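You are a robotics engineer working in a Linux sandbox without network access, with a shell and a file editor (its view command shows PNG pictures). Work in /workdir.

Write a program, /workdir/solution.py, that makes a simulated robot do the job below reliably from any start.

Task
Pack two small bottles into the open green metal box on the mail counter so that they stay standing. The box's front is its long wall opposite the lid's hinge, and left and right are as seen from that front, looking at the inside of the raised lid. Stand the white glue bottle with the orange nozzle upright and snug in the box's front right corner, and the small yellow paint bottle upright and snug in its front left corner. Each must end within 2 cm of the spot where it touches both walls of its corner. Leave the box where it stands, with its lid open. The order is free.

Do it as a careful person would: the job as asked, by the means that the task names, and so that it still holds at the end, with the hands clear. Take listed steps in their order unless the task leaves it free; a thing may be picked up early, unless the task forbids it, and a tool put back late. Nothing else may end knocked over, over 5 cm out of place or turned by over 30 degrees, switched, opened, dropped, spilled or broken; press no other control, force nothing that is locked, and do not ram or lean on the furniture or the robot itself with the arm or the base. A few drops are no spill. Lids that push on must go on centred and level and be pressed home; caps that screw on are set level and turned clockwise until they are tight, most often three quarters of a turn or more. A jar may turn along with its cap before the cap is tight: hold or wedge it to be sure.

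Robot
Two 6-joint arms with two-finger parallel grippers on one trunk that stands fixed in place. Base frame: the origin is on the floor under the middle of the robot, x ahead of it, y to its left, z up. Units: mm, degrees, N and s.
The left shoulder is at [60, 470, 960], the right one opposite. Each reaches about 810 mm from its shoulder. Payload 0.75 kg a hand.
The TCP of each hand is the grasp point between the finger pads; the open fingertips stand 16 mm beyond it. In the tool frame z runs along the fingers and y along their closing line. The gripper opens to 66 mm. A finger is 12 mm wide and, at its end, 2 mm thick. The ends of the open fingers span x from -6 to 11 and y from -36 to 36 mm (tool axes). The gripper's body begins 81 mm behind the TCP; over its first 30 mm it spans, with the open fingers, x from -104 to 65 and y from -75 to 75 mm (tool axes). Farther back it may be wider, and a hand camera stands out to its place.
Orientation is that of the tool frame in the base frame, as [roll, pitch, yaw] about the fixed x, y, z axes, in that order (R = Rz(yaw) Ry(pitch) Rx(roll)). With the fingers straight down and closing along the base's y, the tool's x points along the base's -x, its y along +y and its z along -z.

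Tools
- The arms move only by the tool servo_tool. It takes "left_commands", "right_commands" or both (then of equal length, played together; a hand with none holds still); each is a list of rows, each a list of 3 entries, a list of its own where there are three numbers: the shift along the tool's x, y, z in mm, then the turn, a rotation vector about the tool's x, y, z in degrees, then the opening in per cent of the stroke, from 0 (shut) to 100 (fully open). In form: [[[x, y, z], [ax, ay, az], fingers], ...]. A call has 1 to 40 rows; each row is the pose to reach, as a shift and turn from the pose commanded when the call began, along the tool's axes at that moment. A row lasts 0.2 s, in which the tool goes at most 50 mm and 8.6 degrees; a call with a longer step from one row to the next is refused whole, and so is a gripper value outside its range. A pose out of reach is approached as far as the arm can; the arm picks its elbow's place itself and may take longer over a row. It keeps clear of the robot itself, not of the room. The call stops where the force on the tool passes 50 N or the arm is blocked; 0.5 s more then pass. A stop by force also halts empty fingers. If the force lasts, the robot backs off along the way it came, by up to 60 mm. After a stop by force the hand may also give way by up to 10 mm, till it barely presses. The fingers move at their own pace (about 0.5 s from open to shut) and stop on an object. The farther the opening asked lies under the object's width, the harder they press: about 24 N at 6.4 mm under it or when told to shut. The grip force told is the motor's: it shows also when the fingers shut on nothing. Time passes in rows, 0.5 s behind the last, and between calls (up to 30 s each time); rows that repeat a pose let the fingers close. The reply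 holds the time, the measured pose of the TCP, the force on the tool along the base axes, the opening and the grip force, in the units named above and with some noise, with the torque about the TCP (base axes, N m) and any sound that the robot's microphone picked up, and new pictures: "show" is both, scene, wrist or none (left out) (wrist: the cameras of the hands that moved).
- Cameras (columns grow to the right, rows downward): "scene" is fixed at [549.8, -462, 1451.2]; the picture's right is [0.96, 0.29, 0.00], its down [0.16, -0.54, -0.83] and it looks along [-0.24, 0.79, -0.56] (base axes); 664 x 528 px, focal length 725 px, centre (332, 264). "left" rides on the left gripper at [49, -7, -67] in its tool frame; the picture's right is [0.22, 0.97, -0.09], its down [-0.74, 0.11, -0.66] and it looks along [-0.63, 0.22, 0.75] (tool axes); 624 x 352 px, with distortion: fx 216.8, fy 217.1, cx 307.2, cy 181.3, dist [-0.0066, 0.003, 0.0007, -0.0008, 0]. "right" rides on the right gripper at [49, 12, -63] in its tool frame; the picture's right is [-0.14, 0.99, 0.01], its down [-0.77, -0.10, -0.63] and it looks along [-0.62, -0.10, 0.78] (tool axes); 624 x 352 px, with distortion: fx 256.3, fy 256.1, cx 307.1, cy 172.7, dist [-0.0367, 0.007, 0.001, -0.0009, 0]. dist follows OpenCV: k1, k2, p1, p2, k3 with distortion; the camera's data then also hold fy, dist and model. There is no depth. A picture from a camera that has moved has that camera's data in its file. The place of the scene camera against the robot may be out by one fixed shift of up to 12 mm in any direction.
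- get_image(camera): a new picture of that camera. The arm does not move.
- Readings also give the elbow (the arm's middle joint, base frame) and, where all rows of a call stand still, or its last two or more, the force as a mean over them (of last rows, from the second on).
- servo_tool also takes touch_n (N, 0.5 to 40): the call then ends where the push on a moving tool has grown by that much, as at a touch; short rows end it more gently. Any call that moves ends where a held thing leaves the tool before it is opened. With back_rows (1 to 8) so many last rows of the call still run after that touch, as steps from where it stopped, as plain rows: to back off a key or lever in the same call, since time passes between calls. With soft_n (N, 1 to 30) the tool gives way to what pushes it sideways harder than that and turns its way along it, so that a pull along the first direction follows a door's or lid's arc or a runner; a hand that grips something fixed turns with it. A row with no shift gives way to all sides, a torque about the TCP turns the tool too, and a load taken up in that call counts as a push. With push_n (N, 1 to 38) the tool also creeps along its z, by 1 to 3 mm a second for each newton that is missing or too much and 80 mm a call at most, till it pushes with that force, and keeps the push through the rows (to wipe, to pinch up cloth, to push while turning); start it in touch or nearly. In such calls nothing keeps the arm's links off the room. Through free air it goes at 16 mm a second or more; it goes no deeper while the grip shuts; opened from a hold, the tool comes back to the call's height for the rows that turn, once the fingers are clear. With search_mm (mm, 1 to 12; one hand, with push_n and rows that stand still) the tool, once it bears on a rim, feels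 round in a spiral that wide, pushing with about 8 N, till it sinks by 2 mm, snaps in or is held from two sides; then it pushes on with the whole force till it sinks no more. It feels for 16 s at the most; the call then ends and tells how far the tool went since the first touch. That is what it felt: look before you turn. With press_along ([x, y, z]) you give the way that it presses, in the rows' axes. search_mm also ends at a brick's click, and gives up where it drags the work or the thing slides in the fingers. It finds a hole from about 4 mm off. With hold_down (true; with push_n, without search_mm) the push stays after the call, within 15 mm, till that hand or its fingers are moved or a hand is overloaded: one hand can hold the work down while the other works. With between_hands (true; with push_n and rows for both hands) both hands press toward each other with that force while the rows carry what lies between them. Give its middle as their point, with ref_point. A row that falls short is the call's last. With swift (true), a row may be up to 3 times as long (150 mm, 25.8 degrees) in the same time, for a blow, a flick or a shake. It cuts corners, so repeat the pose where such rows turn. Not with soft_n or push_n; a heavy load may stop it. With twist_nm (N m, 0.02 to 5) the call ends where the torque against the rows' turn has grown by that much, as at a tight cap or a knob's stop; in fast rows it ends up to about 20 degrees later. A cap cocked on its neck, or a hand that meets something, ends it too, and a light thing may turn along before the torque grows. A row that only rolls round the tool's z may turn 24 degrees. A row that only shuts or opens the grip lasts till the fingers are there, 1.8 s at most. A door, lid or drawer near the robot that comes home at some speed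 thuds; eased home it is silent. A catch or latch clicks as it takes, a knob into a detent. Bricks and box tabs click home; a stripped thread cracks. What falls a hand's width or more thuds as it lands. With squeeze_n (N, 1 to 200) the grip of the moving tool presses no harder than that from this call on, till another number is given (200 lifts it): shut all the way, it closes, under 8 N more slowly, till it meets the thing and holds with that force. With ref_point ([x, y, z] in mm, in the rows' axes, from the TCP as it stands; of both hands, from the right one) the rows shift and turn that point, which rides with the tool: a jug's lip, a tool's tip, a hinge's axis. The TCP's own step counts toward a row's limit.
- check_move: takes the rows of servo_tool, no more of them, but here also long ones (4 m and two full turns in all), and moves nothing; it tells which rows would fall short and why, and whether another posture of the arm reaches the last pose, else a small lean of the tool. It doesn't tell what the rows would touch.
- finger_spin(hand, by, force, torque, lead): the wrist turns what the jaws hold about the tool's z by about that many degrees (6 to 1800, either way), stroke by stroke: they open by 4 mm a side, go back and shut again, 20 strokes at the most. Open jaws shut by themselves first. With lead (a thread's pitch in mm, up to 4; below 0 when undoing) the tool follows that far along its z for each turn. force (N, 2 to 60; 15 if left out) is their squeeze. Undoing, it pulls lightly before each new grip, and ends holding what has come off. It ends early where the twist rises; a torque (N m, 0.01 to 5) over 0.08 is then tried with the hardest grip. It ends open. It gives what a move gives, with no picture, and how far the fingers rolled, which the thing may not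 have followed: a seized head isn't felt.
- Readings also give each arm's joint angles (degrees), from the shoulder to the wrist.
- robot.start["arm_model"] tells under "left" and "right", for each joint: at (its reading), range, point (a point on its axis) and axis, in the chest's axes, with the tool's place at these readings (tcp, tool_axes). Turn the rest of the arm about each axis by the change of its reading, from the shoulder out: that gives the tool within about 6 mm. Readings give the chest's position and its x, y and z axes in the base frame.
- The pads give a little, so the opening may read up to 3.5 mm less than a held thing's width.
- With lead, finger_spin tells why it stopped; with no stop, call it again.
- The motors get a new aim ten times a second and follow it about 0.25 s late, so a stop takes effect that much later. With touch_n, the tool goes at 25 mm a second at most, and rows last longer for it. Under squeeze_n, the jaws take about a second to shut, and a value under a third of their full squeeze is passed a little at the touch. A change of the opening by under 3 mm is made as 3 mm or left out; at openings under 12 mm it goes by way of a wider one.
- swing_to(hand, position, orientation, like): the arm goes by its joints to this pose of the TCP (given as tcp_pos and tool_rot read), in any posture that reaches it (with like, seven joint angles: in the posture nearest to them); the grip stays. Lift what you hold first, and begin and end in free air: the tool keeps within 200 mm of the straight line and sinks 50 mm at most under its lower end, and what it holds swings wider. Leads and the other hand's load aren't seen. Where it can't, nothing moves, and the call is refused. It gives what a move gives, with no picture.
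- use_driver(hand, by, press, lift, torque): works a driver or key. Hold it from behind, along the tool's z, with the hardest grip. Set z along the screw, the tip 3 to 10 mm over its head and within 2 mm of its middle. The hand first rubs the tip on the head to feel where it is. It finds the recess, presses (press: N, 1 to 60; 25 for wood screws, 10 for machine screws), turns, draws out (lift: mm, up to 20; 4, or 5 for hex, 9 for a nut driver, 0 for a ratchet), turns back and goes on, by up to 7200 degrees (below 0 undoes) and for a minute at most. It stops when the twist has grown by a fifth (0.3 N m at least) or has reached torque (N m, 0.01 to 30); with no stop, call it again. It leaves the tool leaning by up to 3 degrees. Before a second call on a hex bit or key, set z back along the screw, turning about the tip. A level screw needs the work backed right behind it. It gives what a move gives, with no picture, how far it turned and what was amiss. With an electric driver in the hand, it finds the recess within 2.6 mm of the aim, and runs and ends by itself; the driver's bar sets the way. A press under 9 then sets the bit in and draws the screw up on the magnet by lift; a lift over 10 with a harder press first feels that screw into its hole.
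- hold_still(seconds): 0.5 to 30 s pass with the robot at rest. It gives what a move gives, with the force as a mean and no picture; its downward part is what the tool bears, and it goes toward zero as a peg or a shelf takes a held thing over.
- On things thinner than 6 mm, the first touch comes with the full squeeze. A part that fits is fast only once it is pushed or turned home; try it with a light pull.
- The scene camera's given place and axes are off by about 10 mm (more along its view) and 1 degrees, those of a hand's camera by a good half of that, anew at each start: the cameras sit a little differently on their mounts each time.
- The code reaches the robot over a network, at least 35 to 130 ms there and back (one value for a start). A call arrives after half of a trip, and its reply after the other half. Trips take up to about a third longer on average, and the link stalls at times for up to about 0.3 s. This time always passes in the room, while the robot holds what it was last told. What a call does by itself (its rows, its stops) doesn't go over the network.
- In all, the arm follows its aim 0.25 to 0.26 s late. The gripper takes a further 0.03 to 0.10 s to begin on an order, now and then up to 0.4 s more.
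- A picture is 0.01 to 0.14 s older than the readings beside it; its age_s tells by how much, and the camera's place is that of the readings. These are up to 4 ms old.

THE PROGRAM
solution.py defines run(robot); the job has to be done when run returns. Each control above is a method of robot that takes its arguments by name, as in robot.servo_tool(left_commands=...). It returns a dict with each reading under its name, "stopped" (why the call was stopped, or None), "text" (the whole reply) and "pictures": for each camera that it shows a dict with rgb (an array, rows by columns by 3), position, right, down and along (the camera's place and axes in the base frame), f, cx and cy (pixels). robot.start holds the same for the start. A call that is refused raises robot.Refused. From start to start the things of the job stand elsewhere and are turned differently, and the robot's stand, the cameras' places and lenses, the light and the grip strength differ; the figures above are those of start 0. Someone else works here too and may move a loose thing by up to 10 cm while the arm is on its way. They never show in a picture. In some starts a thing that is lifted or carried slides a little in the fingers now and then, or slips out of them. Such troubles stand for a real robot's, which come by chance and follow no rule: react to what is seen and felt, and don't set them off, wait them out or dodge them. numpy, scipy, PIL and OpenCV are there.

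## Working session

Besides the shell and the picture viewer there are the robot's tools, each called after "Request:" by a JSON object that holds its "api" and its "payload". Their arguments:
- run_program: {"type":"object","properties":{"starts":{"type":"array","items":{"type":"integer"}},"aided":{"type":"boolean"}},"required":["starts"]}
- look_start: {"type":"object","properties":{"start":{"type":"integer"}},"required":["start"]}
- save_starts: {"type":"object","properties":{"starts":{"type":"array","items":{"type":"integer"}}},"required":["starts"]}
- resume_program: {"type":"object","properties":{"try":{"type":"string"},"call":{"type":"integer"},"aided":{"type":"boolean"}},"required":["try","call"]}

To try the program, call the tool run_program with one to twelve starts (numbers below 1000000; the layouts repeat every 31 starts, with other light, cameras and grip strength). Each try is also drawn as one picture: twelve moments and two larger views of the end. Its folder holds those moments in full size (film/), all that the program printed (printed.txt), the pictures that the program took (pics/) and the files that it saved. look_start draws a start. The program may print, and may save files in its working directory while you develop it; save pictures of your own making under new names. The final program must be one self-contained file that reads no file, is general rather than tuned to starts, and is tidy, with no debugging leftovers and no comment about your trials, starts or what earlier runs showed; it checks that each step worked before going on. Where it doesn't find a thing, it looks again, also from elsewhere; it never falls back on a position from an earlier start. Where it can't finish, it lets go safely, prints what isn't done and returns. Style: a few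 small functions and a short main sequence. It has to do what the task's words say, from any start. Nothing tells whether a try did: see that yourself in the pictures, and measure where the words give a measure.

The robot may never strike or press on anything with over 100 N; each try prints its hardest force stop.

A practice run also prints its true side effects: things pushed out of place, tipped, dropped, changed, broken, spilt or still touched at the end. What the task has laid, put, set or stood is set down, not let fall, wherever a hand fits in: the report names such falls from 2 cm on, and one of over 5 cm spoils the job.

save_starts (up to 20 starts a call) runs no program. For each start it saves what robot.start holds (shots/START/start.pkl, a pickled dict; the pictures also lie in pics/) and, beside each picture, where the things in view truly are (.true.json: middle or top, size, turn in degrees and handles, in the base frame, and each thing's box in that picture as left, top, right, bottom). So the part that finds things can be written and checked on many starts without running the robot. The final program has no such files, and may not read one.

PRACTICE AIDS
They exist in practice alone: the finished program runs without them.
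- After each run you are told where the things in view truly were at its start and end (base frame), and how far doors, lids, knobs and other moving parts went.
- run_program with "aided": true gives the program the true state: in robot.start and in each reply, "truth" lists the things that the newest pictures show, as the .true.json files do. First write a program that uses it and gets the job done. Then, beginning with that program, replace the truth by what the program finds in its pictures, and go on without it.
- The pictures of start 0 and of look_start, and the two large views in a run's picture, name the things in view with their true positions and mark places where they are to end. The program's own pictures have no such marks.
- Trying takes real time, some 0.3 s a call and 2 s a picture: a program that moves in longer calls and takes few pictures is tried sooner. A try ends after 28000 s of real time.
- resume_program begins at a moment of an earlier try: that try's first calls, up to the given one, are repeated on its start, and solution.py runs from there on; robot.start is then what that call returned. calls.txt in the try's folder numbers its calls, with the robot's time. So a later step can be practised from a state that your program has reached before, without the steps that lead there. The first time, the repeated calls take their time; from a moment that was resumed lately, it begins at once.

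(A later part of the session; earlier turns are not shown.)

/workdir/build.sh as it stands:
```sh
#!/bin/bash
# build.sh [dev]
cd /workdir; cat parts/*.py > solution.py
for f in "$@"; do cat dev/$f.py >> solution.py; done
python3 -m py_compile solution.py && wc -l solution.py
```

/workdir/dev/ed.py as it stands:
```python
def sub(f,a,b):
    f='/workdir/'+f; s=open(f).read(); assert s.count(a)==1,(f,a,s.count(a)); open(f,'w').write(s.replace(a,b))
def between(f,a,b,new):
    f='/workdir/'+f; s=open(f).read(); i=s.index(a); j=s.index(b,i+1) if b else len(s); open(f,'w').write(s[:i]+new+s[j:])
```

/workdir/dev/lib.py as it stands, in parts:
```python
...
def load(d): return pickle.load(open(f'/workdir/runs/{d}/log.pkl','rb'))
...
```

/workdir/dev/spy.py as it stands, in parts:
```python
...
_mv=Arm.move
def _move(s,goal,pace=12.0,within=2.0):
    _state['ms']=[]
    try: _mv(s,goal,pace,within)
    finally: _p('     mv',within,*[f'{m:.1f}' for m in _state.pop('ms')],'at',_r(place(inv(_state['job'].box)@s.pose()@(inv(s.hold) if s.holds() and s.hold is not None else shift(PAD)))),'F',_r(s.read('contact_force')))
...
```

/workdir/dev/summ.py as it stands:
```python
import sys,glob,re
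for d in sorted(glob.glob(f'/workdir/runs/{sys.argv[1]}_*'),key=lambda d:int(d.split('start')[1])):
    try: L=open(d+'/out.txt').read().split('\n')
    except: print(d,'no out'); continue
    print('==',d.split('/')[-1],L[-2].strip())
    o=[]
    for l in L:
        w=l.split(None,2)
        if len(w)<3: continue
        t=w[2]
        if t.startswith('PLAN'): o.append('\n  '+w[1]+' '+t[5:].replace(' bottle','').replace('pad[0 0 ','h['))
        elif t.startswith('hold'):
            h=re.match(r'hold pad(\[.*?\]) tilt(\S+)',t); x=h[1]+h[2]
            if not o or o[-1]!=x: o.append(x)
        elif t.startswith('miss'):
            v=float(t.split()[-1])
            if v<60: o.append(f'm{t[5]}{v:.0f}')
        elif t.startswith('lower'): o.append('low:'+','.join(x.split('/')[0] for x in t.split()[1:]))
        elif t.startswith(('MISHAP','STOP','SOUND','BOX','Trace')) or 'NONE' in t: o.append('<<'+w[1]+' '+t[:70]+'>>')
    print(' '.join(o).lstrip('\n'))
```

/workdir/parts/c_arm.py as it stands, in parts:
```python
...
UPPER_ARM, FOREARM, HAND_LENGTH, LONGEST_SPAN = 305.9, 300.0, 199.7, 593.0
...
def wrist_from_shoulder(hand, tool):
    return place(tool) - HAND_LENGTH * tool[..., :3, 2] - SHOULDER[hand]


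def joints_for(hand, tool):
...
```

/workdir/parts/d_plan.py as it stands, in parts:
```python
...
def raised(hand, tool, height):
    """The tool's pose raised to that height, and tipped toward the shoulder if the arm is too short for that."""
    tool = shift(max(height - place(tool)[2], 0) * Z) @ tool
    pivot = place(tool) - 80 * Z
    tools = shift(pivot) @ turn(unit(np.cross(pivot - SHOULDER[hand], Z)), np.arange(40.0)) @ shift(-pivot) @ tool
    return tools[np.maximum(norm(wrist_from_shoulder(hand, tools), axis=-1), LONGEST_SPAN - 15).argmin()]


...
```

```bash
cd /workdir && python3 - <<'E'
import pickle
s=pickle.load(open('shots/0/start.pkl','rb'))
m=s['arm_model']['left']
print(type(m))
for k,v in m.items():
    print(k, [ (j['range']) for j in v] if k=='joints' else v)
E
cat dev/lib.py | head -40
```

```text
<class 'dict'>
at [12.29, -1.74, 0.0, 92.94, -0.07, 89.39, 12.18]
range [[-175.0, 175.0], [-104.0, 70.0], [0.0, 0.0], [2.0, 178.0], [-175.0, 175.0], [-105.0, 126.0], [-175.0, 175.0]]
point [[60.0, 470.0, -48.1], [60.0, 470.0, 0.0], [60.0, 470.0, 0.0], [109.2, 459.3, 301.7], [304.6, 416.7, 297.5], [402.3, 395.4, 295.4], [401.3, 395.8, 190.7]]
axis [[0.0, 0.0, -1.0], [0.2129, 0.9771, 0.0], [0.0, 0.0, 0.0], [0.2129, 0.9771, 0.0], [-0.9769, 0.2129, 0.0209], [0.2129, 0.9771, 0.0012], [0.0098, -0.0034, 0.9999]]
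slides [False, False, False, False, False, False, False]
tcp [400.4, 396.1, 95.7]
tool_axes [[-1.0, 0.0012, 0.009], [0.0012, 1.0, 0.0034], [-0.009, 0.0034, -1.0]]
import sys,json,glob,time,pickle,os
for f in sorted(glob.glob('/workdir/parts/*.py')): exec(compile(open(f).read(),f,'exec'))
np.set_printoptions(suppress=True,precision=1,linewidth=170)
TN={'paint bottle':'acrylic paint bottle','glue bottle':'glue bottle'}
def shot(s):
    T={}
    for f in glob.glob(f'/workdir/shots/{s}/pics/*.true.json'):
        for t in json.load(open(f))['things']: T[t['name']]=t
    return pickle.load(open(f'/workdir/shots/{s}/start.pkl','rb')),T
SHOTS=sorted(int(x) for x in os.listdir('/workdir/shots'))
def tbox(T):
    t=T['cash box inside']; return shift(np.array(t['top'])-FLOOR*Z)@turn(Z,t['yaw']+90)
def draw(im,view,model,pose,k=1,reach=3,hidden=None):
    for c,col in model:
        p,n=view.outline(apply(inv(view.pose)@pose,c))
        for u in view.pixels(p):
            if abs(u).max()<3000: cv2.circle(im,(int((u[0]+.5)*k),int((u[1]+.5)*k)),0,(255,0,255),-1)
    if reach:
        for u in match_edges(view,model,pose,reach,hidden)[1]: cv2.circle(im,(int((u[0]+.5)*k),int((u[1]+.5)*k)),0,(0,255,255),-1)
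    return im
def bgr(view,k=1): return cv2.resize(np.ascontiguousarray(view.lens['rgb'][:,:,::-1]),None,fx=k,fy=k)
def tile(ims,n,path='/workdir/dev/v.png'):
    ims=list(ims)
    while len(ims)%n: ims.append(np.zeros_like(ims[0]))
    cv2.imwrite(path,np.vstack([np.hstack(ims[i:i+n]) for i in range(0,len(ims),n)]))
def six(T): return np.r_[place(T),rotation_vector(T)]
def mounts(L):
    M={}
    for h in SHOULDER:
        S=[e for e in L if e['tag']=='survey' and e['hand']==h]
        if S:
            v=View(S[1]['pics'][h]); M[h]=inv(find_tool(v,S[1]['tool'],S[1]['gap']))@v.pose
    return M
def named(n): return [x for x in the_bottles() if x.name==n][0]
def load(d): return pickle.load(open(f'/workdir/runs/{d}/log.pkl','rb'))
def views_of(e):
    out=[]
    for pic,pose in e['views']:
        v=View({**pic,'rgb':cv2.imdecode(pic['rgb'],1)}); v.pose=pose; out.append(v)
    return out
```

```bash
cd /workdir && cat > dev/z.py <<'E'
from ed import *
A,B,C,D,M=['parts/'+x+'.py' for x in ('a_geom','b_vision','c_arm','d_plan','e_main')]
sub(D,'and tipped toward the shoulder if the arm is too short for that."""','and tipped toward the shoulder if the arm or the wrist needs that."""')
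sub(D,'''    return tools[np.maximum(norm(wrist_from_shoulder(hand, tools), axis=-1), LONGEST_SPAN - 15).argmin()]
''','''    span, pitch = norm(wrist_from_shoulder(hand, tools), axis=-1), joints_for(hand, tools)[:, 4]
    return tools[(np.maximum(span, LONGEST_SPAN - 15) + np.maximum(pitch, 120)).argmin()]
''')
E
cd dev && python3 z.py && cd .. && ./build.sh spy drop
```

```text
1218 solution.py
```

Request:
{"api": "run_program", "payload": {"starts": [206,207,208,209,210,211], "aided": true}}

```text
start 206: the program ran to its end; ended at 22 s after 15 calls; force stops 0; side effects: none; picture: runs/034_start206/film.png
truly, at the start (base frame, mm): glue bottle middle [563.0, -54.0, 931.0], turned 160.0 degrees; cash box inside top [556.0, 179.0, 864.0], turned -91.0 degrees; acrylic paint bottle middle [513.0, -135.0, 910.0], turned 7.0 degrees; invoice middle [597.0, -692.0, 862.0], its own corners [[486.0, -829.0, 862.0], [702.0, -834.0, 862.0], [708.0, -555.0, 862.0], [492.0, -551.0, 862.0]], 100% lying open; label maker print key middle [544.0, -496.0, 889.0], slid to -0.0 (shut 0.0, open 3.0); label maker clear key middle [547.0, -478.0, 889.0], slid to -0.0 (shut 0.0, open 3.0); label maker L key middle [569.0, -489.0, 889.0], slid to -0.0 (shut 0.0, open 3.0); label maker P key middle [586.0, -504.0, 889.0], slid to -0.0 (shut 0.0, open 3.0); label maker M key middle [555.0, -457.0, 889.0], slid to -0.0 (shut 0.0, open 3.0); label maker K key middle [572.0, -472.0, 889.0], slid to -0.0 (shut 0.0, open 3.0); label maker O key middle [590.0, -487.0, 889.0], slid to -0.0 (shut 0.0, open 3.0); label maker N key middle [558.0, -439.0, 889.0], slid to -0.0 (shut 0.0, open 3.0); label maker J key middle [575.0, -454.0, 889.0], slid to -0.0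 (shut 0.0, open 3.0); label maker I key middle [593.0, -469.0, 889.0], slid to -0.0 (shut 0.0, open 3.0); cash box middle [556.0, 179.0, 896.0], turned -91.0 degrees; label maker H key middle [579.0, -437.0, 889.0], slid to -0.0 (shut 0.0, open 3.0)
truly, at the end (base frame, mm): glue bottle middle [563.0, -54.0, 931.0], turned 160.0 degrees; cash box inside top [556.0, 179.0, 864.0], turned -91.0 degrees; acrylic paint bottle middle [513.0, -135.0, 910.0], turned 7.0 degrees; outgoing parcel middle [573.0, 629.0, 906.0], turned -87.0 degrees; tape roll middle [577.0, 437.0, 873.0], turned -32.0 degrees; label maker Z key middle [574.0, -353.0, 889.0], slid to -0.0 (shut 0.0, open 3.0); sticker pack middle [661.0, -175.0, 863.0], turned -91.0 degrees; label maker A key middle [595.0, -351.0, 889.0], slid to -0.0 (shut 0.0, open 3.0); cash box middle [556.0, 179.0, 896.0], turned -91.0 degrees; cash box lid middle [670.0, 177.0, 1015.0], turned to 105.0 degrees (shut 0.0, open 105.0); label maker S key middle [592.0, -368.0, 889.0], slid to -0.0 (shut 0.0, open 3.0); note card pack middle [640.0, -283.0, 863.0], turned -94.0 degrees
truly, parts that move: label maker print key slides from 0 (shut) to 3 (open) mm: -0 at the start, -0 to -0 on the way, -0 at the end; label maker clear key slides from 0 (shut) to 3 (open) mm: -0 at the start, -0 to -0 on the way, -0 at the end; label maker L key slides from 0 (shut) to 3 (open) mm: -0 at the start, -0 to -0 on the way, -0 at the end; label maker P key slides from 0 (shut) to 3 (open) mm: -0 at the start, -0 to -0 on the way, -0 at the end; label maker M key slides from 0 (shut) to 3 (open) mm: -0 at the start, -0 to -0 on the way, -0 at the end; label maker K key slides from 0 (shut) to 3 (open) mm: -0 at the start, -0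 to -0 on the way, -0 at the end; label maker O key slides from 0 (shut) to 3 (open) mm: -0 at the start, -0 to -0 on the way, -0 at the end; label maker N key slides from 0 (shut) to 3 (open) mm: -0 at the start, -0 to -0 on the way, -0 at the end
EXC File "solution.py", line 1218, in cross_to
    return _ct(job,goal,spheres,pace,load)
  File "solution.py", line 991, in cross_to
    job.arm.move(corner, pace, within=6, blocked=25)
    ~~~~~~~~~~~~^^^^^^^^^^^^^^^^^^^^^^^^^^^^^^^^^^^^
TypeError: _move() got an unexpected keyword argument 'blocked'

start 207: the program ran to its end; ended at 23 s after 15 calls; force stops 0; side effects: none; picture: runs/034_start207/film.png
truly, at the start (base frame, mm): glue bottle middle [612.0, -83.0, 921.0], turned -39.0 degrees; cash box inside top [621.0, 128.0, 854.0], turned -97.0 degrees; acrylic paint bottle middle [548.0, -177.0, 900.0], turned -179.0 degrees; cash box middle [621.0, 128.0, 886.0], turned -97.0 degrees; label maker switch middle [581.0, -437.0, 883.0], slid to 0.0 (shut 0.0, open 16.0); sticker pack middle [692.0, -223.0, 853.0], turned -98.0 degrees; label maker Z key middle [598.0, -432.0, 878.0], slid to -0.0 (shut 0.0, open 3.0); note card pack middle [661.0, -340.0, 853.0], turned -95.0 degrees; label maker A key middle [618.0, -424.0, 878.0], slid to -0.0 (shut 0.0, open 3.0); label maker X key middle [600.0, -449.0, 878.0], slid to -0.0 (shut 0.0, open 3.0); label maker Q key middle [637.0, -417.0, 878.0], slid to -0.0 (shut 0.0, open 3.0)
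truly, at the end (base frame, mm): glue bottle middle [612.0, -83.0, 921.0], turned -39.0 degrees; cash box inside top [621.0, 128.0, 854.0], turned -97.0 degrees; acrylic paint bottle middle [548.0, -177.0, 900.0], turned -179.0 degrees; cash box middle [621.0, 128.0, 886.0], turned -97.0 degrees; sticker pack middle [692.0, -223.0, 853.0], turned -98.0 degrees; cash box lid middle [733.0, 115.0, 1005.0], turned to 105.0 degrees (shut 0.0, open 105.0)
truly, parts that move: label maker switch slides from 0 (shut) to 16 (open) mm: 0 at the start, 0 to 0 on the way, 0 at the end; label maker Z key slides from 0 (shut) to 3 (open) mm: -0 at the start, -0 to -0 on the way, -0 at the end; label maker A key slides from 0 (shut) to 3 (open) mm: -0 at the start, -0 to -0 on the way, -0 at the end; label maker X key slides from 0 (shut) to 3 (open) mm: -0 at the start, -0 to -0 on the way, -0 at the end; label maker Q key slides from 0 (shut) to 3 (open) mm: -0 at the start, -0 to -0 on the way, -0 at the end; label maker C key slides from 0 (shut) to 3 (open) mm: -0 at the start, -0 to -0 on the way, -0 at the end; label maker G key slides from 0 (shut) to 3 (open) mm: -0 at the start, -0 to -0 on the way, -0 at the end; cash box lid turns from 0 (shut) to 105 (open) degrees: 105 at the start, 105 to 105 on the way, 105 at the end
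EXC File "solution.py", line 1218, in cross_to
    return _ct(job,goal,spheres,pace,load)
  File "solution.py", line 991, in cross_to
    job.arm.move(corner, pace, within=6, blocked=25)
    ~~~~~~~~~~~~^^^^^^^^^^^^^^^^^^^^^^^^^^^^^^^^^^^^
TypeError: _move() got an unexpected keyword argument 'blocked'

start 208: the program ran to its end; ended at 22 s after 15 calls; force stops 0; side effects: none; picture: runs/034_start208/film.png
truly, at the start (base frame, mm): 
truly, at the end (base frame, mm): 
truly, parts that move: cash box lid turns from 0 (shut) to 105 (open) degrees: 105 at the start, 105 to 105 on the way, 105 at the end; label maker N key slides from 0 (shut) to 3 (open) mm: -0 at the start, -0 to -0 on the way, -0 at the end; label maker J key slides from 0 (shut) to 3 (open) mm: -0 at the start, -0 to -0 on the way, -0 at the end
EXC File "solution.py", line 1218, in cross_to
    return _ct(job,goal,spheres,pace,load)
  File "solution.py", line 991, in cross_to
    job.arm.move(corner, pace, within=6, blocked=25)
    ~~~~~~~~~~~~^^^^^^^^^^^^^^^^^^^^^^^^^^^^^^^^^^^^
TypeError: _move() got an unexpected keyword argument 'blocked'

start 209: the program ran to its end; ended at 21 s after 15 calls; force stops 0; side effects: none; picture: runs/034_start209/film.png
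truly, at the start (base frame, mm): glue bottle middle [633.0, 4.0, 925.0], turned -158.0 degrees; cash box inside top [584.0, 225.0, 857.0], turned -87.0 degrees; acrylic paint bottle middle [576.0, -101.0, 904.0], turned -117.0 degrees; cash box middle [584.0, 225.0, 890.0], turned -87.0 degrees; cash box lid middle [697.0, 232.0, 1008.0], turned to 105.0 degrees (shut 0.0, open 105.0); label maker switch middle [622.0, -308.0, 887.0], slid to 0.0 (shut 0.0, open 16.0); tape roll middle [545.0, 498.0, 867.0], turned -61.0 degrees; label maker Z key middle [640.0, -305.0, 882.0], slid to -0.0 (shut 0.0, open 3.0); label maker X key middle [639.0, -323.0, 882.0], slid to -0.0 (shut 0.0, open 3.0); label maker A key middle [660.0, -300.0, 882.0], slid to -0.0 (shut 0.0, open 3.0); label maker C key middle [638.0, -340.0, 882.0], slid to -0.0 (shut 0.0, open 3.0); label maker S key middle [659.0, -318.0, 882.0], slid to -0.0 (shut 0.0, open 3.0); sticker pack middle [711.0, -99.0, 856.0], turned -82.0 degrees; label maker V key middle [637.0, -358.0, 882.0], slid to -0.0 (shut 0.0, open 3.0); label maker Q key middle [680.0, -295.0, 882.0], slid to -0.0 (shut 0.0, open 3.0); label maker D key middle [658.0, -335.0, 882.0], slid to -0.0 (shut 0.0, open 3.0)
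truly, at the end (base frame, mm): glue bottle middle [633.0, 4.0, 925.0], turned -158.0 degrees; cash box inside top [584.0, 225.0, 857.0], turned -87.0 degrees; acrylic paint bottle middle [576.0, -101.0, 904.0], turned -117.0 degrees; outgoing parcel middle [565.0, 675.0, 925.0], turned -83.0 degrees; tape roll middle [545.0, 498.0, 867.0], turned -61.0 degrees
truly, parts that move: cash box lid turns from 0 (shut) to 105 (open) degrees: 105 at the start, 105 to 105 on the way, 105 at the end; label maker switch slides from 0 (shut) to 16 (open) mm: 0 at the start, 0 to 0 on the way, 0 at the end; label maker Z key slides from 0 (shut) to 3 (open) mm: -0 at the start, -0 to -0 on the way, -0 at the end; label maker X key slides from 0 (shut) to 3 (open) mm: -0 at the start, -0 to -0 on the way, -0 at the end; label maker A key slides from 0 (shut) to 3 (open) mm: -0 at the start, -0 to -0 on the way, -0 at the end; label maker C key slides from 0 (shut) to 3 (open) mm: -0 at the start, -0 to -0 on the way, -0 at the end; label maker S key slides from 0 (shut) to 3 (open) mm: -0 at the start, -0 to -0 on the way, -0 at the end; label maker V key slides from 0 (shut) to 3 (open) mm: -0 at the start, -0 to -0 on the way, -0 at the end
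EXC File "solution.py", line 1218, in cross_to
    return _ct(job,goal,spheres,pace,load)
  File "solution.py", line 991, in cross_to
    job.arm.move(corner, pace, within=6, blocked=25)
    ~~~~~~~~~~~~^^^^^^^^^^^^^^^^^^^^^^^^^^^^^^^^^^^^
TypeError: _move() got an unexpected keyword argument 'blocked'

start 210: the program ran to its end; ended at 22 s after 15 calls; force stops 0; side effects: none; picture: runs/034_start210/film.png
truly, at the start (base frame, mm): glue bottle middle [555.0, 6.0, 923.0], turned 49.0 degrees; cash box inside top [548.0, 207.0, 855.0], turned -88.0 degrees; acrylic paint bottle middle [543.0, -106.0, 902.0], turned 165.0 degrees; label maker Z key middle [545.0, -338.0, 880.0], slid to -0.0 (shut 0.0, open 3.0); cash box middle [548.0, 207.0, 888.0], turned -88.0 degrees; label maker A key middle [564.0, -329.0, 880.0], slid to -0.0 (shut 0.0, open 3.0); label maker Q key middle [583.0, -321.0, 880.0], slid to -0.0 (shut 0.0, open 3.0); label maker S key middle [566.0, -347.0, 880.0], slid to -0.0 (shut 0.0, open 3.0); label maker W key middle [585.0, -338.0, 880.0], slid to -0.0 (shut 0.0, open 3.0); label maker D key middle [568.0, -364.0, 880.0], slid to -0.0 (shut 0.0, open 3.0); cash box lid middle [661.0, 211.0, 1006.0], turned to 105.0 degrees (shut 0.0, open 105.0); label maker E key middle [587.0, -356.0, 880.0], slid to -0.0 (shut 0.0, open 3.0); sticker pack middle [666.0, -136.0, 854.0], turned -89.0 degrees; label maker R key middle [589.0, -373.0, 880.0], slid to -0.0 (shut 0.0, open 3.0); note card pack middle [661.0, -244.0, 854.0], turned -93.0 degrees; label maker middle [596.0, -399.0, 875.0], turned -83.0 degrees
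truly, at the end (base frame, mm): glue bottle middle [555.0, 6.0, 923.0], turned 49.0 degrees; cash box inside top [548.0, 207.0, 855.0], turned -88.0 degrees; acrylic paint bottle middle [543.0, -106.0, 902.0], turned 165.0 degrees; outgoing parcel middle [539.0, 657.0, 898.0], turned -84.0 degrees; tape roll middle [570.0, 459.0, 865.0], turned -85.0 degrees; sticker pack middle [666.0, -136.0, 854.0], turned -89.0 degrees; cash box middle [548.0, 207.0, 888.0], turned -88.0 degrees; cash box lid middle [661.0, 211.0, 1006.0], turned to 105.0 degrees (shut 0.0, open 105.0)
truly, parts that move: label maker Z key slides from 0 (shut) to 3 (open) mm: -0 at the start, -0 to -0 on the way, -0 at the end; label maker A key slides from 0 (shut) to 3 (open) mm: -0 at the start, -0 to -0 on the way, -0 at the end; label maker Q key slides from 0 (shut) to 3 (open) mm: -0 at the start, -0 to -0 on the way, -0 at the end; label maker S key slides from 0 (shut) to 3 (open) mm: -0 at the start, -0 to -0 on the way, -0 at the end; label maker W key slides from 0 (shut) to 3 (open) mm: -0 at the start, -0 to -0 on the way, -0 at the end; label maker D key slides from 0 (shut) to 3 (open) mm: -0 at the start, -0 to -0 on the way, -0 at the end; cash box lid turns from 0 (shut) to 105 (open) degrees: 105 at the start, 105 to 105 on the way, 105 at the end; label maker E key slides from 0 (shut) to 3 (open) mm: -0 at the start, -0 to -0 on the way, -0 at the end
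EXC File "solution.py", line 1218, in cross_to
    return _ct(job,goal,spheres,pace,load)
  File "solution.py", line 991, in cross_to
    job.arm.move(corner, pace, within=6, blocked=25)
    ~~~~~~~~~~~~^^^^^^^^^^^^^^^^^^^^^^^^^^^^^^^^^^^^
TypeError: _move() got an unexpected keyword argument 'blocked'

start 211: the program ran to its end; ended at 23 s after 15 calls; force stops 0; side effects: none; picture: runs/034_start211/film.png
truly, at the start (base frame, mm): glue bottle middle [681.0, -115.0, 929.0], turned -112.0 degrees; cash box inside top [625.0, 105.0, 861.0], turned -83.0 degrees; acrylic paint bottle middle [666.0, -222.0, 908.0], turned 51.0 degrees; cash box middle [625.0, 105.0, 894.0], turned -83.0 degrees; cash box lid middle [738.0, 118.0, 1012.0], turned to 105.0 degrees (shut 0.0, open 105.0); tape roll middle [633.0, 370.0, 871.0], turned -96.0 degrees; label maker switch middle [677.0, -460.0, 891.0], slid to 0.0 (shut 0.0, open 16.0); label maker Z key middle [695.0, -454.0, 886.0], slid to -0.0 (shut 0.0, open 3.0)
truly, at the end (base frame, mm): glue bottle middle [681.0, -115.0, 929.0], turned -112.0 degrees; cash box inside top [625.0, 105.0, 861.0], turned -83.0 degrees; acrylic paint bottle middle [666.0, -222.0, 908.0], turned 51.0 degrees; outgoing parcel middle [581.0, 553.0, 904.0], turned -79.0 degrees; cash box middle [625.0, 105.0, 894.0], turned -83.0 degrees; cash box lid middle [738.0, 118.0, 1012.0], turned to 105.0 degrees (shut 0.0, open 105.0)
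truly, parts that move: cash box lid turns from 0 (shut) to 105 (open) degrees: 105 at the start, 105 to 105 on the way, 105 at the end; label maker switch slides from 0 (shut) to 16 (open) mm: 0 at the start, 0 to 0 on the way, 0 at the end; label maker Z key slides from 0 (shut) to 3 (open) mm: -0 at the start, -0 to -0 on the way, -0 at the end
EXC File "solution.py", line 1218, in cross_to
    return _ct(job,goal,spheres,pace,load)
  File "solution.py", line 991, in cross_to
    job.arm.move(corner, pace, within=6, blocked=25)
    ~~~~~~~~~~~~^^^^^^^^^^^^^^^^^^^^^^^^^^^^^^^^^^^^
TypeError: _move() got an unexpected keyword argument 'blocked'
```

```bash
cd /workdir && sed -i 's/def _move(s,goal,pace=12.0,within=2.0):/def _move(s,goal,pace=12.0,within=2.0,**k):/; s/try: _mv(s,goal,pace,within)/try: _mv(s,goal,pace,within,**k)/' dev/spy.py && sed -i 's/pace,6)/pace,6,blocked=25)/g' dev/drop.py && grep -n "blocked" dev/drop.py && ./build.sh spy drop
```

```text
11:        arm.move(c[0],pace,6,blocked=25); arm.move(path[int(_rng.uniform(0.25,1)*len(path))],pace,6,blocked=25)
1218 solution.py
```

Request:
{"api": "run_program", "payload": {"starts": [206,207,208,209,210,211], "aided": true}}

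```text
start 206: the program ran to its end; ended at 364 s after 244 calls; force stops 0; side effects: none; picture: runs/035_start206/film.png
truly, at the start (base frame, mm): glue bottle middle [563.0, -54.0, 931.0], turned 160.0 degrees; cash box inside top [556.0, 179.0, 864.0], turned -91.0 degrees; acrylic paint bottle middle [513.0, -135.0, 910.0], turned 7.0 degrees; invoice middle [597.0, -692.0, 862.0], its own corners [[486.0, -829.0, 862.0], [702.0, -834.0, 862.0], [708.0, -555.0, 862.0], [492.0, -551.0, 862.0]], 100% lying open; label maker print key middle [544.0, -496.0, 889.0], slid to -0.0 (shut 0.0, open 3.0); label maker clear key middle [547.0, -478.0, 889.0], slid to -0.0 (shut 0.0, open 3.0); label maker L key middle [569.0, -489.0, 889.0], slid to -0.0 (shut 0.0, open 3.0); label maker P key middle [586.0, -504.0, 889.0], slid to -0.0 (shut 0.0, open 3.0); label maker M key middle [555.0, -457.0, 889.0], slid to -0.0 (shut 0.0, open 3.0); label maker K key middle [572.0, -472.0, 889.0], slid to -0.0 (shut 0.0, open 3.0); label maker O key middle [590.0, -487.0, 889.0], slid to -0.0 (shut 0.0, open 3.0); label maker N key middle [558.0, -439.0, 889.0], slid to -0.0 (shut 0.0, open 3.0); label maker J key middle [575.0, -454.0, 889.0], slid to -0.0 (shut 0.0, open 3.0); label maker I key middle [593.0, -469.0, 889.0], slid to -0.0 (shut 0.0, open 3.0); cash box middle [556.0, 179.0, 896.0], turned -91.0 degrees; label maker H key middle [579.0, -437.0, 889.0], slid to -0.0 (shut 0.0, open 3.0)
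truly, at the end (base frame, mm): glue bottle middle [506.0, 85.0, 934.0], turned 169.0 degrees; cash box inside top [558.0, 176.0, 864.0], turned -90.0 degrees; acrylic paint bottle middle [501.0, 272.0, 913.0], turned -76.0 degrees; label maker print key middle [544.0, -496.0, 889.0], slid to -0.0 (shut 0.0, open 3.0); label maker clear key middle [547.0, -478.0, 889.0], slid to -0.0 (shut 0.0, open 3.0); label maker M key middle [555.0, -457.0, 889.0], slid to -0.0 (shut 0.0, open 3.0); outgoing parcel middle [573.0, 629.0, 906.0], turned -87.0 degrees; label maker L key middle [569.0, -489.0, 889.0], slid to -0.0 (shut 0.0, open 3.0); label maker N key middle [558.0, -439.0, 889.0], slid to -0.0 (shut 0.0, open 3.0); label maker K key middle [572.0, -472.0, 889.0], slid to -0.0 (shut 0.0, open 3.0); label maker B key middle [561.0, -422.0, 889.0], slid to -0.0 (shut 0.0, open 3.0); label maker J key middle [575.0, -454.0, 889.0], slid to -0.0 (shut 0.0, open 3.0); label maker P key middle [586.0, -504.0, 889.0], slid to -0.0 (shut 0.0, open 3.0); label maker O key middle [590.0, -487.0, 889.0], slid to -0.0 (shut 0.0, open 3.0); label maker V key middle [564.0, -405.0, 889.0], slid to -0.0 (shut 0.0, open 3.0); label maker H key middle [579.0, -437.0, 889.0], slid to -0.0 (shut 0.0, open 3.0)
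truly, parts that move: label maker print key slides from 0 (shut) to 3 (open) mm: -0 at the start, -0 to -0 on the way, -0 at the end; label maker clear key slides from 0 (shut) to 3 (open) mm: -0 at the start, -0 to -0 on the way, -0 at the end; label maker L key slides from 0 (shut) to 3 (open) mm: -0 at the start, -0 to -0 on the way, -0 at the end; label maker P key slides from 0 (shut) to 3 (open) mm: -0 at the start, -0 to -0 on the way, -0 at the end; label maker M key slides from 0 (shut) to 3 (open) mm: -0 at the start, -0 to -0 on the way, -0 at the end; label maker K key slides from 0 (shut) to 3 (open) mm: -0 at the start, -0 to -0 on the way, -0 at the end; label maker O key slides from 0 (shut) to 3 (open) mm: -0 at the start, -0 to -0 on the way, -0 at the end; label maker N key slides from 0 (shut) to 3 (open) mm: -0 at the start, -0 to -0 on the way, -0 at the end
Setback with the paint bottle: the paint bottle has left the fingers
Setback with the paint bottle: stopped in row 8 (left hand): the held thing left the tool; the commanded pose is now the measured one
Setback with the glue bottle: the glue bottle has left the fingers

start 207: the program ran to its end; ended at 318 s after 220 calls; force stops 0; side effects: acrylic paint bottle was dropped, not set down; acrylic paint bottle was let fall 5 cm into its place; picture: runs/035_start207/film.png
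truly, at the start (base frame, mm): glue bottle middle [612.0, -83.0, 921.0], turned -39.0 degrees; cash box inside top [621.0, 128.0, 854.0], turned -97.0 degrees; acrylic paint bottle middle [548.0, -177.0, 900.0], turned -179.0 degrees; cash box middle [621.0, 128.0, 886.0], turned -97.0 degrees; label maker switch middle [581.0, -437.0, 883.0], slid to 0.0 (shut 0.0, open 16.0); sticker pack middle [692.0, -223.0, 853.0], turned -98.0 degrees; label maker Z key middle [598.0, -432.0, 878.0], slid to -0.0 (shut 0.0, open 3.0); note card pack middle [661.0, -340.0, 853.0], turned -95.0 degrees; label maker A key middle [618.0, -424.0, 878.0], slid to -0.0 (shut 0.0, open 3.0); label maker X key middle [600.0, -449.0, 878.0], slid to -0.0 (shut 0.0, open 3.0); label maker Q key middle [637.0, -417.0, 878.0], slid to -0.0 (shut 0.0, open 3.0)
truly, at the end (base frame, mm): glue bottle middle [556.0, 55.0, 924.0], turned -22.0 degrees; cash box inside top [621.0, 128.0, 854.0], turned -97.0 degrees; acrylic paint bottle middle [578.0, 222.0, 903.0], turned 58.0 degrees; label maker switch middle [581.0, -437.0, 883.0], slid to 0.0 (shut 0.0, open 16.0); label maker B key middle [604.0, -502.0, 878.0], slid to -0.0 (shut 0.0, open 3.0); label maker N key middle [605.0, -519.0, 878.0], slid to -0.0 (shut 0.0, open 3.0); label maker clear key middle [605.0, -559.0, 878.0], slid to -0.0 (shut 0.0, open 3.0); label maker V key middle [602.0, -484.0, 878.0], slid to -0.0 (shut 0.0, open 3.0); label maker M key middle [607.0, -537.0, 878.0], slid to -0.0 (shut 0.0, open 3.0); label maker C key middle [601.0, -467.0, 878.0], slid to -0.0 (shut 0.0, open 3.0); label maker print key middle [607.0, -578.0, 878.0], slid to -0.0 (shut 0.0, open 3.0); label maker X key middle [600.0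, -449.0, 878.0], slid to -0.0 (shut 0.0, open 3.0); label maker Z key middle [598.0, -432.0, 878.0], slid to -0.0 (shut 0.0, open 3.0); label maker H key middle [625.0, -512.0, 878.0], slid to -0.0 (shut 0.0, open 3.0); label maker J key middle [626.0, -529.0, 878.0], slid to -0.0 (shut 0.0, open 3.0); label maker K key middle [627.0, -547.0, 878.0], slid to -0.0 (shut 0.0, open 3.0)
truly, parts that move: label maker switch slides from 0 (shut) to 16 (open) mm: 0 at the start, 0 to 0 on the way, 0 at the end; label maker Z key slides from 0 (shut) to 3 (open) mm: -0 at the start, -0 to -0 on the way, -0 at the end; label maker A key slides from 0 (shut) to 3 (open) mm: -0 at the start, -0 to -0 on the way, -0 at the end; label maker X key slides from 0 (shut) to 3 (open) mm: -0 at the start, -0 to -0 on the way, -0 at the end; label maker Q key slides from 0 (shut) to 3 (open) mm: -0 at the start, -0 to -0 on the way, -0 at the end; label maker C key slides from 0 (shut) to 3 (open) mm: -0 at the start, -0 to -0 on the way, -0 at the end; label maker G key slides from 0 (shut) to 3 (open) mm: -0 at the start, -0 to -0 on the way, -0 at the end; cash box lid turns from 0 (shut) to 105 (open) degrees: 105 at the start, 105 to 105 on the way, 105 at the end
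Setback with the paint bottle: the paint bottle has left the fingers
Setback with the glue bottle: the glue bottle has left the fingers

start 208: the program ran to its end; ended at 414 s after 287 calls; force stops 0; side effects: acrylic paint bottle was dropped, not set down; acrylic paint bottle was let fall 6 cm into its place; picture: runs/035_start208/film.png
truly, at the start (base frame, mm): 
truly, at the end (base frame, mm): 
truly, parts that move: cash box lid turns from 0 (shut) to 105 (open) degrees: 105 at the start, 105 to 105 on the way, 105 at the end; label maker N key slides from 0 (shut) to 3 (open) mm: -0 at the start, -0 to -0 on the way, -0 at the end; label maker J key slides from 0 (shut) to 3 (open) mm: -0 at the start, -0 to -0 on the way, -0 at the end; laminator switch slides from 0 (shut) to 16 (open) mm: 0 at the start, 0 to 0 on the way, 0 at the end; sealer arm turns from 0 (shut) to 16 (open) degrees: -0 at the start, -0 to -0 on the way, -0 at the end; label maker switch slides from 0 (shut) to 16 (open) mm: 0 at the start, 0 to 0 on the way, 0 at the end; label maker Z key slides from 0 (shut) to 3 (open) mm: -0 at the start, -0 to -0 on the way, -0 at the end; label maker A key slides from 0 (shut) to 3 (open) mm: -0 at the start, -0 to -0 on the way, -0 at the end
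Setback with the paint bottle: the paint bottle has left the fingers
Setback with the glue bottle: the glue bottle has left the fingers

start 209: the program ran to its end; ended at 414 s after 289 calls; force stops 0; side effects: none; picture: runs/035_start209/film.png
truly, at the start (base frame, mm): glue bottle middle [633.0, 4.0, 925.0], turned -158.0 degrees; cash box inside top [584.0, 225.0, 857.0], turned -87.0 degrees; acrylic paint bottle middle [576.0, -101.0, 904.0], turned -117.0 degrees; cash box middle [584.0, 225.0, 890.0], turned -87.0 degrees; cash box lid middle [697.0, 232.0, 1008.0], turned to 105.0 degrees (shut 0.0, open 105.0); label maker switch middle [622.0, -308.0, 887.0], slid to 0.0 (shut 0.0, open 16.0); tape roll middle [545.0, 498.0, 867.0], turned -61.0 degrees; label maker Z key middle [640.0, -305.0, 882.0], slid to -0.0 (shut 0.0, open 3.0); label maker X key middle [639.0, -323.0, 882.0], slid to -0.0 (shut 0.0, open 3.0); label maker A key middle [660.0, -300.0, 882.0], slid to -0.0 (shut 0.0, open 3.0); label maker C key middle [638.0, -340.0, 882.0], slid to -0.0 (shut 0.0, open 3.0); label maker S key middle [659.0, -318.0, 882.0], slid to -0.0 (shut 0.0, open 3.0); sticker pack middle [711.0, -99.0, 856.0], turned -82.0 degrees; label maker V key middle [637.0, -358.0, 882.0], slid to -0.0 (shut 0.0, open 3.0); label maker Q key middle [680.0, -295.0, 882.0], slid to -0.0 (shut 0.0, open 3.0); label maker D key middle [658.0, -335.0, 882.0], slid to -0.0 (shut 0.0, open 3.0)
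truly, at the end (base frame, mm): glue bottle middle [544.0, 132.0, 928.0], turned 30.0 degrees; cash box inside top [584.0, 225.0, 857.0], turned -86.0 degrees; acrylic paint bottle middle [519.0, 309.0, 907.0], turned 166.0 degrees; tape roll middle [545.0, 498.0, 867.0], turned -61.0 degrees; outgoing parcel middle [565.0, 675.0, 925.0], turned -83.0 degrees
truly, parts that move: cash box lid turns from 0 (shut) to 105 (open) degrees: 105 at the start, 105 to 105 on the way, 105 at the end; label maker switch slides from 0 (shut) to 16 (open) mm: 0 at the start, 0 to 0 on the way, 0 at the end; label maker Z key slides from 0 (shut) to 3 (open) mm: -0 at the start, -0 to -0 on the way, -0 at the end; label maker X key slides from 0 (shut) to 3 (open) mm: -0 at the start, -0 to -0 on the way, -0 at the end; label maker A key slides from 0 (shut) to 3 (open) mm: -0 at the start, -0 to -0 on the way, -0 at the end; label maker C key slides from 0 (shut) to 3 (open) mm: -0 at the start, -0 to -0 on the way, -0 at the end; label maker S key slides from 0 (shut) to 3 (open) mm: -0 at the start, -0 to -0 on the way, -0 at the end; label maker V key slides from 0 (shut) to 3 (open) mm: -0 at the start, -0 to -0 on the way, -0 at the end
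Setback with the paint bottle: the paint bottle has left the fingers
Setback with the glue bottle: the glue bottle has left the fingers

start 210: the program ran to its end; ended at 371 s after 260 calls; force stops 0; side effects: none; picture: runs/035_start210/film.png
truly, at the start (base frame, mm): glue bottle middle [555.0, 6.0, 923.0], turned 49.0 degrees; cash box inside top [548.0, 207.0, 855.0], turned -88.0 degrees; acrylic paint bottle middle [543.0, -106.0, 902.0], turned 165.0 degrees; label maker Z key middle [545.0, -338.0, 880.0], slid to -0.0 (shut 0.0, open 3.0); cash box middle [548.0, 207.0, 888.0], turned -88.0 degrees; label maker A key middle [564.0, -329.0, 880.0], slid to -0.0 (shut 0.0, open 3.0); label maker Q key middle [583.0, -321.0, 880.0], slid to -0.0 (shut 0.0, open 3.0); label maker S key middle [566.0, -347.0, 880.0], slid to -0.0 (shut 0.0, open 3.0); label maker W key middle [585.0, -338.0, 880.0], slid to -0.0 (shut 0.0, open 3.0); label maker D key middle [568.0, -364.0, 880.0], slid to -0.0 (shut 0.0, open 3.0); cash box lid middle [661.0, 211.0, 1006.0], turned to 105.0 degrees (shut 0.0, open 105.0); label maker E key middle [587.0, -356.0, 880.0], slid to -0.0 (shut 0.0, open 3.0); sticker pack middle [666.0, -136.0, 854.0], turned -89.0 degrees; label maker R key middle [589.0, -373.0, 880.0], slid to -0.0 (shut 0.0, open 3.0); note card pack middle [661.0, -244.0, 854.0], turned -93.0 degrees; label maker middle [596.0, -399.0, 875.0], turned -83.0 degrees
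truly, at the end (base frame, mm): glue bottle middle [503.0, 121.0, 926.0], turned 136.0 degrees; cash box inside top [548.0, 208.0, 855.0], turned -88.0 degrees; acrylic paint bottle middle [490.0, 300.0, 905.0], turned 57.0 degrees; outgoing parcel middle [539.0, 657.0, 898.0], turned -84.0 degrees; label maker switch middle [527.0, -344.0, 885.0], slid to 0.0 (shut 0.0, open 16.0); tape roll middle [570.0, 459.0, 865.0], turned -85.0 degrees; label maker X key middle [547.0, -355.0, 880.0], slid to -0.0 (shut 0.0, open 3.0); label maker Z key middle [545.0, -338.0, 880.0], slid to -0.0 (shut 0.0, open 3.0); label maker S key middle [566.0, -347.0, 880.0], slid to -0.0 (shut 0.0, open 3.0); label maker A key middle [564.0, -329.0, 880.0], slid to -0.0 (shut 0.0, open 3.0)
truly, parts that move: label maker Z key slides from 0 (shut) to 3 (open) mm: -0 at the start, -0 to -0 on the way, -0 at the end; label maker A key slides from 0 (shut) to 3 (open) mm: -0 at the start, -0 to -0 on the way, -0 at the end; label maker Q key slides from 0 (shut) to 3 (open) mm: -0 at the start, -0 to -0 on the way, -0 at the end; label maker S key slides from 0 (shut) to 3 (open) mm: -0 at the start, -0 to -0 on the way, -0 at the end; label maker W key slides from 0 (shut) to 3 (open) mm: -0 at the start, -0 to -0 on the way, -0 at the end; label maker D key slides from 0 (shut) to 3 (open) mm: -0 at the start, -0 to -0 on the way, -0 at the end; cash box lid turns from 0 (shut) to 105 (open) degrees: 105 at the start, 104.8 to 105 on the way, 104.9 at the end; label maker E key slides from 0 (shut) to 3 (open) mm: -0 at the start, -0 to -0 on the way, -0 at the end
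Setback with the paint bottle: the paint bottle has left the fingers
Setback with the glue bottle: the glue bottle has left the fingers
Setback with the glue bottle: the right hand does not get where it should

start 211: the program ran to its end; ended at 303 s after 205 calls; force stops 0; side effects: none; picture: runs/035_start211/film.png
truly, at the start (base frame, mm): glue bottle middle [681.0, -115.0, 929.0], turned -112.0 degrees; cash box inside top [625.0, 105.0, 861.0], turned -83.0 degrees; acrylic paint bottle middle [666.0, -222.0, 908.0], turned 51.0 degrees; cash box middle [625.0, 105.0, 894.0], turned -83.0 degrees; cash box lid middle [738.0, 118.0, 1012.0], turned to 105.0 degrees (shut 0.0, open 105.0); tape roll middle [633.0, 370.0, 871.0], turned -96.0 degrees; label maker switch middle [677.0, -460.0, 891.0], slid to 0.0 (shut 0.0, open 16.0); label maker Z key middle [695.0, -454.0, 886.0], slid to -0.0 (shut 0.0, open 3.0)
truly, at the end (base frame, mm): glue bottle middle [581.0, 14.0, 932.0], turned -43.0 degrees; cash box inside top [625.0, 105.0, 861.0], turned -83.0 degrees; acrylic paint bottle middle [555.0, 191.0, 911.0], turned -155.0 degrees; outgoing parcel middle [581.0, 553.0, 904.0], turned -79.0 degrees
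truly, parts that move: cash box lid turns from 0 (shut) to 105 (open) degrees: 105 at the start, 105 to 105 on the way, 105 at the end; label maker switch slides from 0 (shut) to 16 (open) mm: 0 at the start, 0 to 0 on the way, 0 at the end; label maker Z key slides from 0 (shut) to 3 (open) mm: -0 at the start, -0 to -0 on the way, -0 at the end; label maker A key slides from 0 (shut) to 3 (open) mm: -0 at the start, -0 to -0 on the way, -0 at the end; label maker Q key slides from 0 (shut) to 3 (open) mm: -0 at the start, -0 to -0 on the way, -0 at the end; label maker X key slides from 0 (shut) to 3 (open) mm: -0 at the start, -0 to -0 on the way, -0 at the end; label maker S key slides from 0 (shut) to 3 (open) mm: -0 at the start, -0 to -0 on the way, -0 at the end; label maker W key slides from 0 (shut) to 3 (open) mm: -0 at the start, -0 to -0 on the way, -0 at the end
Setback with the paint bottle: the paint bottle has left the fingers
Setback with the glue bottle: the glue bottle has left the fingers
```

```bash
cd /workdir && python3 dev/summ.py 035 | sed 's/<<c[0-9]* MISHAP in carry forced>> <<c[0-9]* MISHAP in check_hold[^>]*>>//' | cut -c1-600; cat dev/miss.py; python3 dev/miss.py <<E
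206 506 85 558 176 -90 501 272
207 556 55 621 128 -97 578 222
209 544 132 584 225 -86 519 309
210 503 121 548 208 -88 490 300
211 581 14 625 105 -83 555 191
E
```

```text
== 035_start206 363.8 c244 end cpu 76
  c10 paint right h[90] tilt40 to [-51 -175 0] [2 1 90]40 low:,-0.0,-0.2,0.0 
  c53 paint left h[90] tilt40 to [-61 96 2] [1 -1 90]40 <<c75 MISHAP FORCED DROP at [-53 -116 85] toward 75 1>>  
  c88 paint left h[56] tilt90 to [-0 -72 20] <<c104 STOP stopped in row 8 (left hand): the held thing left the tool; the c>> <<c104 MISHAP in pick_up stopped in row 8 (left hand): the held thing left th>> 
  c113 paint left h[90] tilt75 to [-61 96 2] [-2 2 89]76 <<c134 BOX MOVED [4 -2 0]>> <<c135 see paint NONE 0.52 1>> [-2 2 89]76 <<c139 see paint NONE 0.55 1>> [-2 2 89]76 <<c141 see paint NONE 0.44 1>> [-2 2 89]76 low:,0.5,0.1,0.2 mp10 mp10 
  c153 glue right h[108] tilt55 to [-52 -88 2] [-0 -0 107]54 <<c176 MISHAP FORCED DROP at [-5 -194 84] toward -64 3>>  
  c189 glue left h[108] tilt45 to [-52 -88 2] [0 -1 109]45 [1 -1 113]46 [1 -1 120]45 [1 -1 120]46 low:,0.7,0.0,-0.1 <<c232 see glue  NONE 0.41 2>> mg9 <<c238 see paint NONE 0.62 2>> mp11
== 035_start207 318.2 c220 end cpu 67
  c10 paint right h[90] tilt40 to [-51 -175 0] [-1 -1 88]38 [-1 -1 88]39 low:,1.5,0.3,-0.2 
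  c53 paint left h[90] tilt45 to [-61 96 2] [0 -0 91]43 <<c75 MISHAP FORCED DROP at [-49 80 80] toward -119 0>>  
  c88 paint left h[90] tilt95 to [-61 96 2] [-2 -1 90]94 <<c110 see paint NONE 0.28 1>> [-2 -1 90]94 <<c115 see paint NONE 0.20 1>> [-2 -1 90]94 <<c117 see paint NONE 0.20 1>> [-2 -1 90]94 low:,0.6,6.3,0.7 mp26 mp16 
  c133 glue right h[108] tilt55 to [-52 -88 2] [-0 -0 107]56 <<c161 MISHAP FORCED DROP at [1 -173 92] toward -60 2>>  
  c174 glue right h[108] tilt55 to [-52 -88 2] [-2 -1 108]55 [-1 -1 108]55 low:,3.4,-0.0 mg10 mg10 mp16 mp16
== 035_start208 413.7 c287 end cpu 86
  c10 paint right h[90] tilt50 to [-51 -205 0] [-1 -1 88]51 [0 -0 88]49 [-0 -0 88]49 [0 -0 88]49 low:,1.4,0.1,0.1 
  c52 paint left h[90] tilt35 to [-61 96 2] [1 -1 93]34 <<c74 MISHAP FORCED DROP at [-48 51 91] toward 84 0>> <<c76 SOUND heard: thud>>  
  c87 paint left h[56] tilt105 to [-0 -72 20] [-2 0 57]105 [-2 0 57]104 [-2 0 56]104 low:,4.6,1.5 
  c129 paint left h[90] tilt55 to [-61 96 2] <<c137 see paint NONE 0.02 1>> <<c141 see paint NONE 0.09 1>> <<c147 see paint NONE 0.12 1>> [-1 0 89]55 [-1 0 90]56 [-1 -0 90]57 [-2 0 90]54 low:,4.2,0.7 mp9 mp9 
  c169 glue left h[108] tilt50 to [-52 -88 2] [-1 0 107]49 <<c186 MISHAP FORCED DROP at [-13 -137 77] toward -90 0>>  
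  c201 glue right h[108] tilt60 to [-42 -175 0] [-0 -0 109]62 [-1 -0 109]62 [-0 -0 109]62 low:,-0.0,0.2,0.0 
  c243 glue left h[108] tilt40 to [-52 -88 2] [2 -1 111]39 low:,3.0,0.7 mg6 mg6 mp8 mp8
== 035_start209 414.4 c289 end cpu 88
  c10 paint right h[90] tilt50 to [-51 -205 0] [0 -0 89]50 [1 0 89]49 low:,1.1,-0.0,-0.0 <<c53 see paint NONE 0.51 2>> 
  c59 paint left h[90] tilt40 to [-61 96 2] [0 -0 92]39 <<c78 MISHAP FORCED DROP at [-49 -79 92] toward -155 0>>  
  c91 paint left h[90] tilt120 to [-0 89 20] [-0 0 89]119 [-1 1 89]116 [-1 1 89]115 low:,4.1,0.0 
  c131 paint left h[90] tilt90 to [-61 96 2] [-2 -1 90]90 <<c150 see paint NONE 0.41 1>> [-2 -1 90]90 <<c154 see paint NONE 0.40 1>> [-2 -1 90]90 <<c156 see paint NONE 0.31 1>> [-2 -1 90]90 low:,2.9,3.0,0.1 mp23 mp11 
  c172 glue left h[108] tilt55 to [-52 -88 2] <<c179 see paint NONE 0.08 2>> [1 -1 110]55 <<c193 MISHAP FORCED DROP at [-24 -105 81] toward -88 0>>  <<c202 see paint NONE 0.39 2>> 
  c208 glue right h[108] tilt60 to [-42 -175 0] [-0 -0 109]60 [0 -0 108]60 low:,2.1,-0.2 
  c248 glue left h[108] tilt40 to [-52 -88 2] <<c257 see paint NONE 0.27 2>> [0 -0 110]40 [0 -0 114]40 [0 -0 114]41 low:,1.6,0.0,0.2 mg11 mg11 mp9 mp9
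== 035_start210 371.2 c260 end cpu 80
  c10 paint right h[90] tilt35 to [-51 -265 0] [0 -0 90]35 [-0 -0 90]35 [0 -0 90]34 low:,1.4,0.1,0.1 <<c56 see paint NONE 0.47 2>> 
  c60 paint left h[90] tilt40 to [-61 96 2] [1 -1 83]38 <<c88 MISHAP FORCED DROP at [-43 15 144] toward -114 0>> <<c90 SOUND heard: thud>>  
  c101 paint left h[90] tilt95 to [-61 96 2] [-2 -0 91]95 <<c125 see paint NONE 0.42 1>> [-2 -0 91]95 <<c129 see paint NONE 0.39 1>> [-2 -0 91]95 <<c131 see paint NONE 0.20 1>> [-2 -0 91]95 low:,2.1,5.3,0.9 mp16 mp9 
  c148 glue left h[108] tilt45 to [-52 -88 2] <<c155 see paint NONE 0.04 2>> [0 -1 109]46 <<c174 MISHAP FORCED DROP at [-21 -129 92] toward -91 0>>  
  c189 glue right h[108] tilt60 to [-52 -88 2] <<c206 MISHAP in pick_up the right hand does not get where it should>> 
  c212 glue right h[108] tilt60 to [-52 -88 2] [0 0 108]60 [1 0 108]60 [0 0 108]60 low:,3.7,0.0 <<c250 see glue  NONE 0.59 2>> mg12 mp11 mp11
== 035_start211 302.9 c205 end cpu 61
  c10 paint right h[90] tilt50 to [-51 -86 2] [-1 -0 88]48 <<c35 MISHAP FORCED DROP at [-13 -222 114] toward -92 3>> <<c37 SOUND heard: thud>>  
  c48 paint right h[90] tilt60 to [-51 -54 2] [-1 -0 90]60 [-1 -0 90]57 [-1 -0 90]56 low:,0.5,0.8,0.0 
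  c84 paint left h[90] tilt45 to [-61 96 2] [1 -0 90]43 [1 -0 90]44 low:,2.9,2.1,-0.0 <<c124 see paint NONE -0.05 2>> mp10 
  c130 glue right h[108] tilt55 to [-52 -88 2] [-1 -0 107]54 <<c151 MISHAP FORCED DROP at [17 -179 91] toward -90 0>> <<c153 SOUND heard: thud>>  
  c164 glue right h[108] tilt55 to [-52 -88 2] [-0 -0 106]55 [-0 0 106]55 [-0 -0 106]55 low:,2.9,2.7,1.1 mg5 mg5 mp9 mp9
import sys,numpy as np
# lines: start gx gy  bx by yaw  px py
for l in sys.stdin:
    w=l.split()
    if not w: continue
    gx,gy,bx,by,yaw,px,py=map(float,w[1:]); a=np.radians(yaw+90); R=np.array([[np.cos(a),np.sin(a)],[-np.sin(a),np.cos(a)]])
    g=R@[gx-bx,gy-by]; p=R@[px-bx,py-by]
    print(w[0],'glue',g.round(),'miss %.0f'%np.linalg.norm(g-[-57.5,-92.5]),'| paint',p.round(),'miss %.0f'%np.linalg.norm(p-[-65,100]))
206 glue [-52. -91.] miss 6 | paint [-57.  96.] miss 9
207 glue [-56. -80.] miss 12 | paint [-54.  88.] miss 16
209 glue [-46. -90.] miss 11 | paint [-59.  88.] miss 13
210 glue [-48. -85.] miss 12 | paint [-55.  94.] miss 12
211 glue [-55. -85.] miss 8 | paint [-59.  94.] miss 9
```

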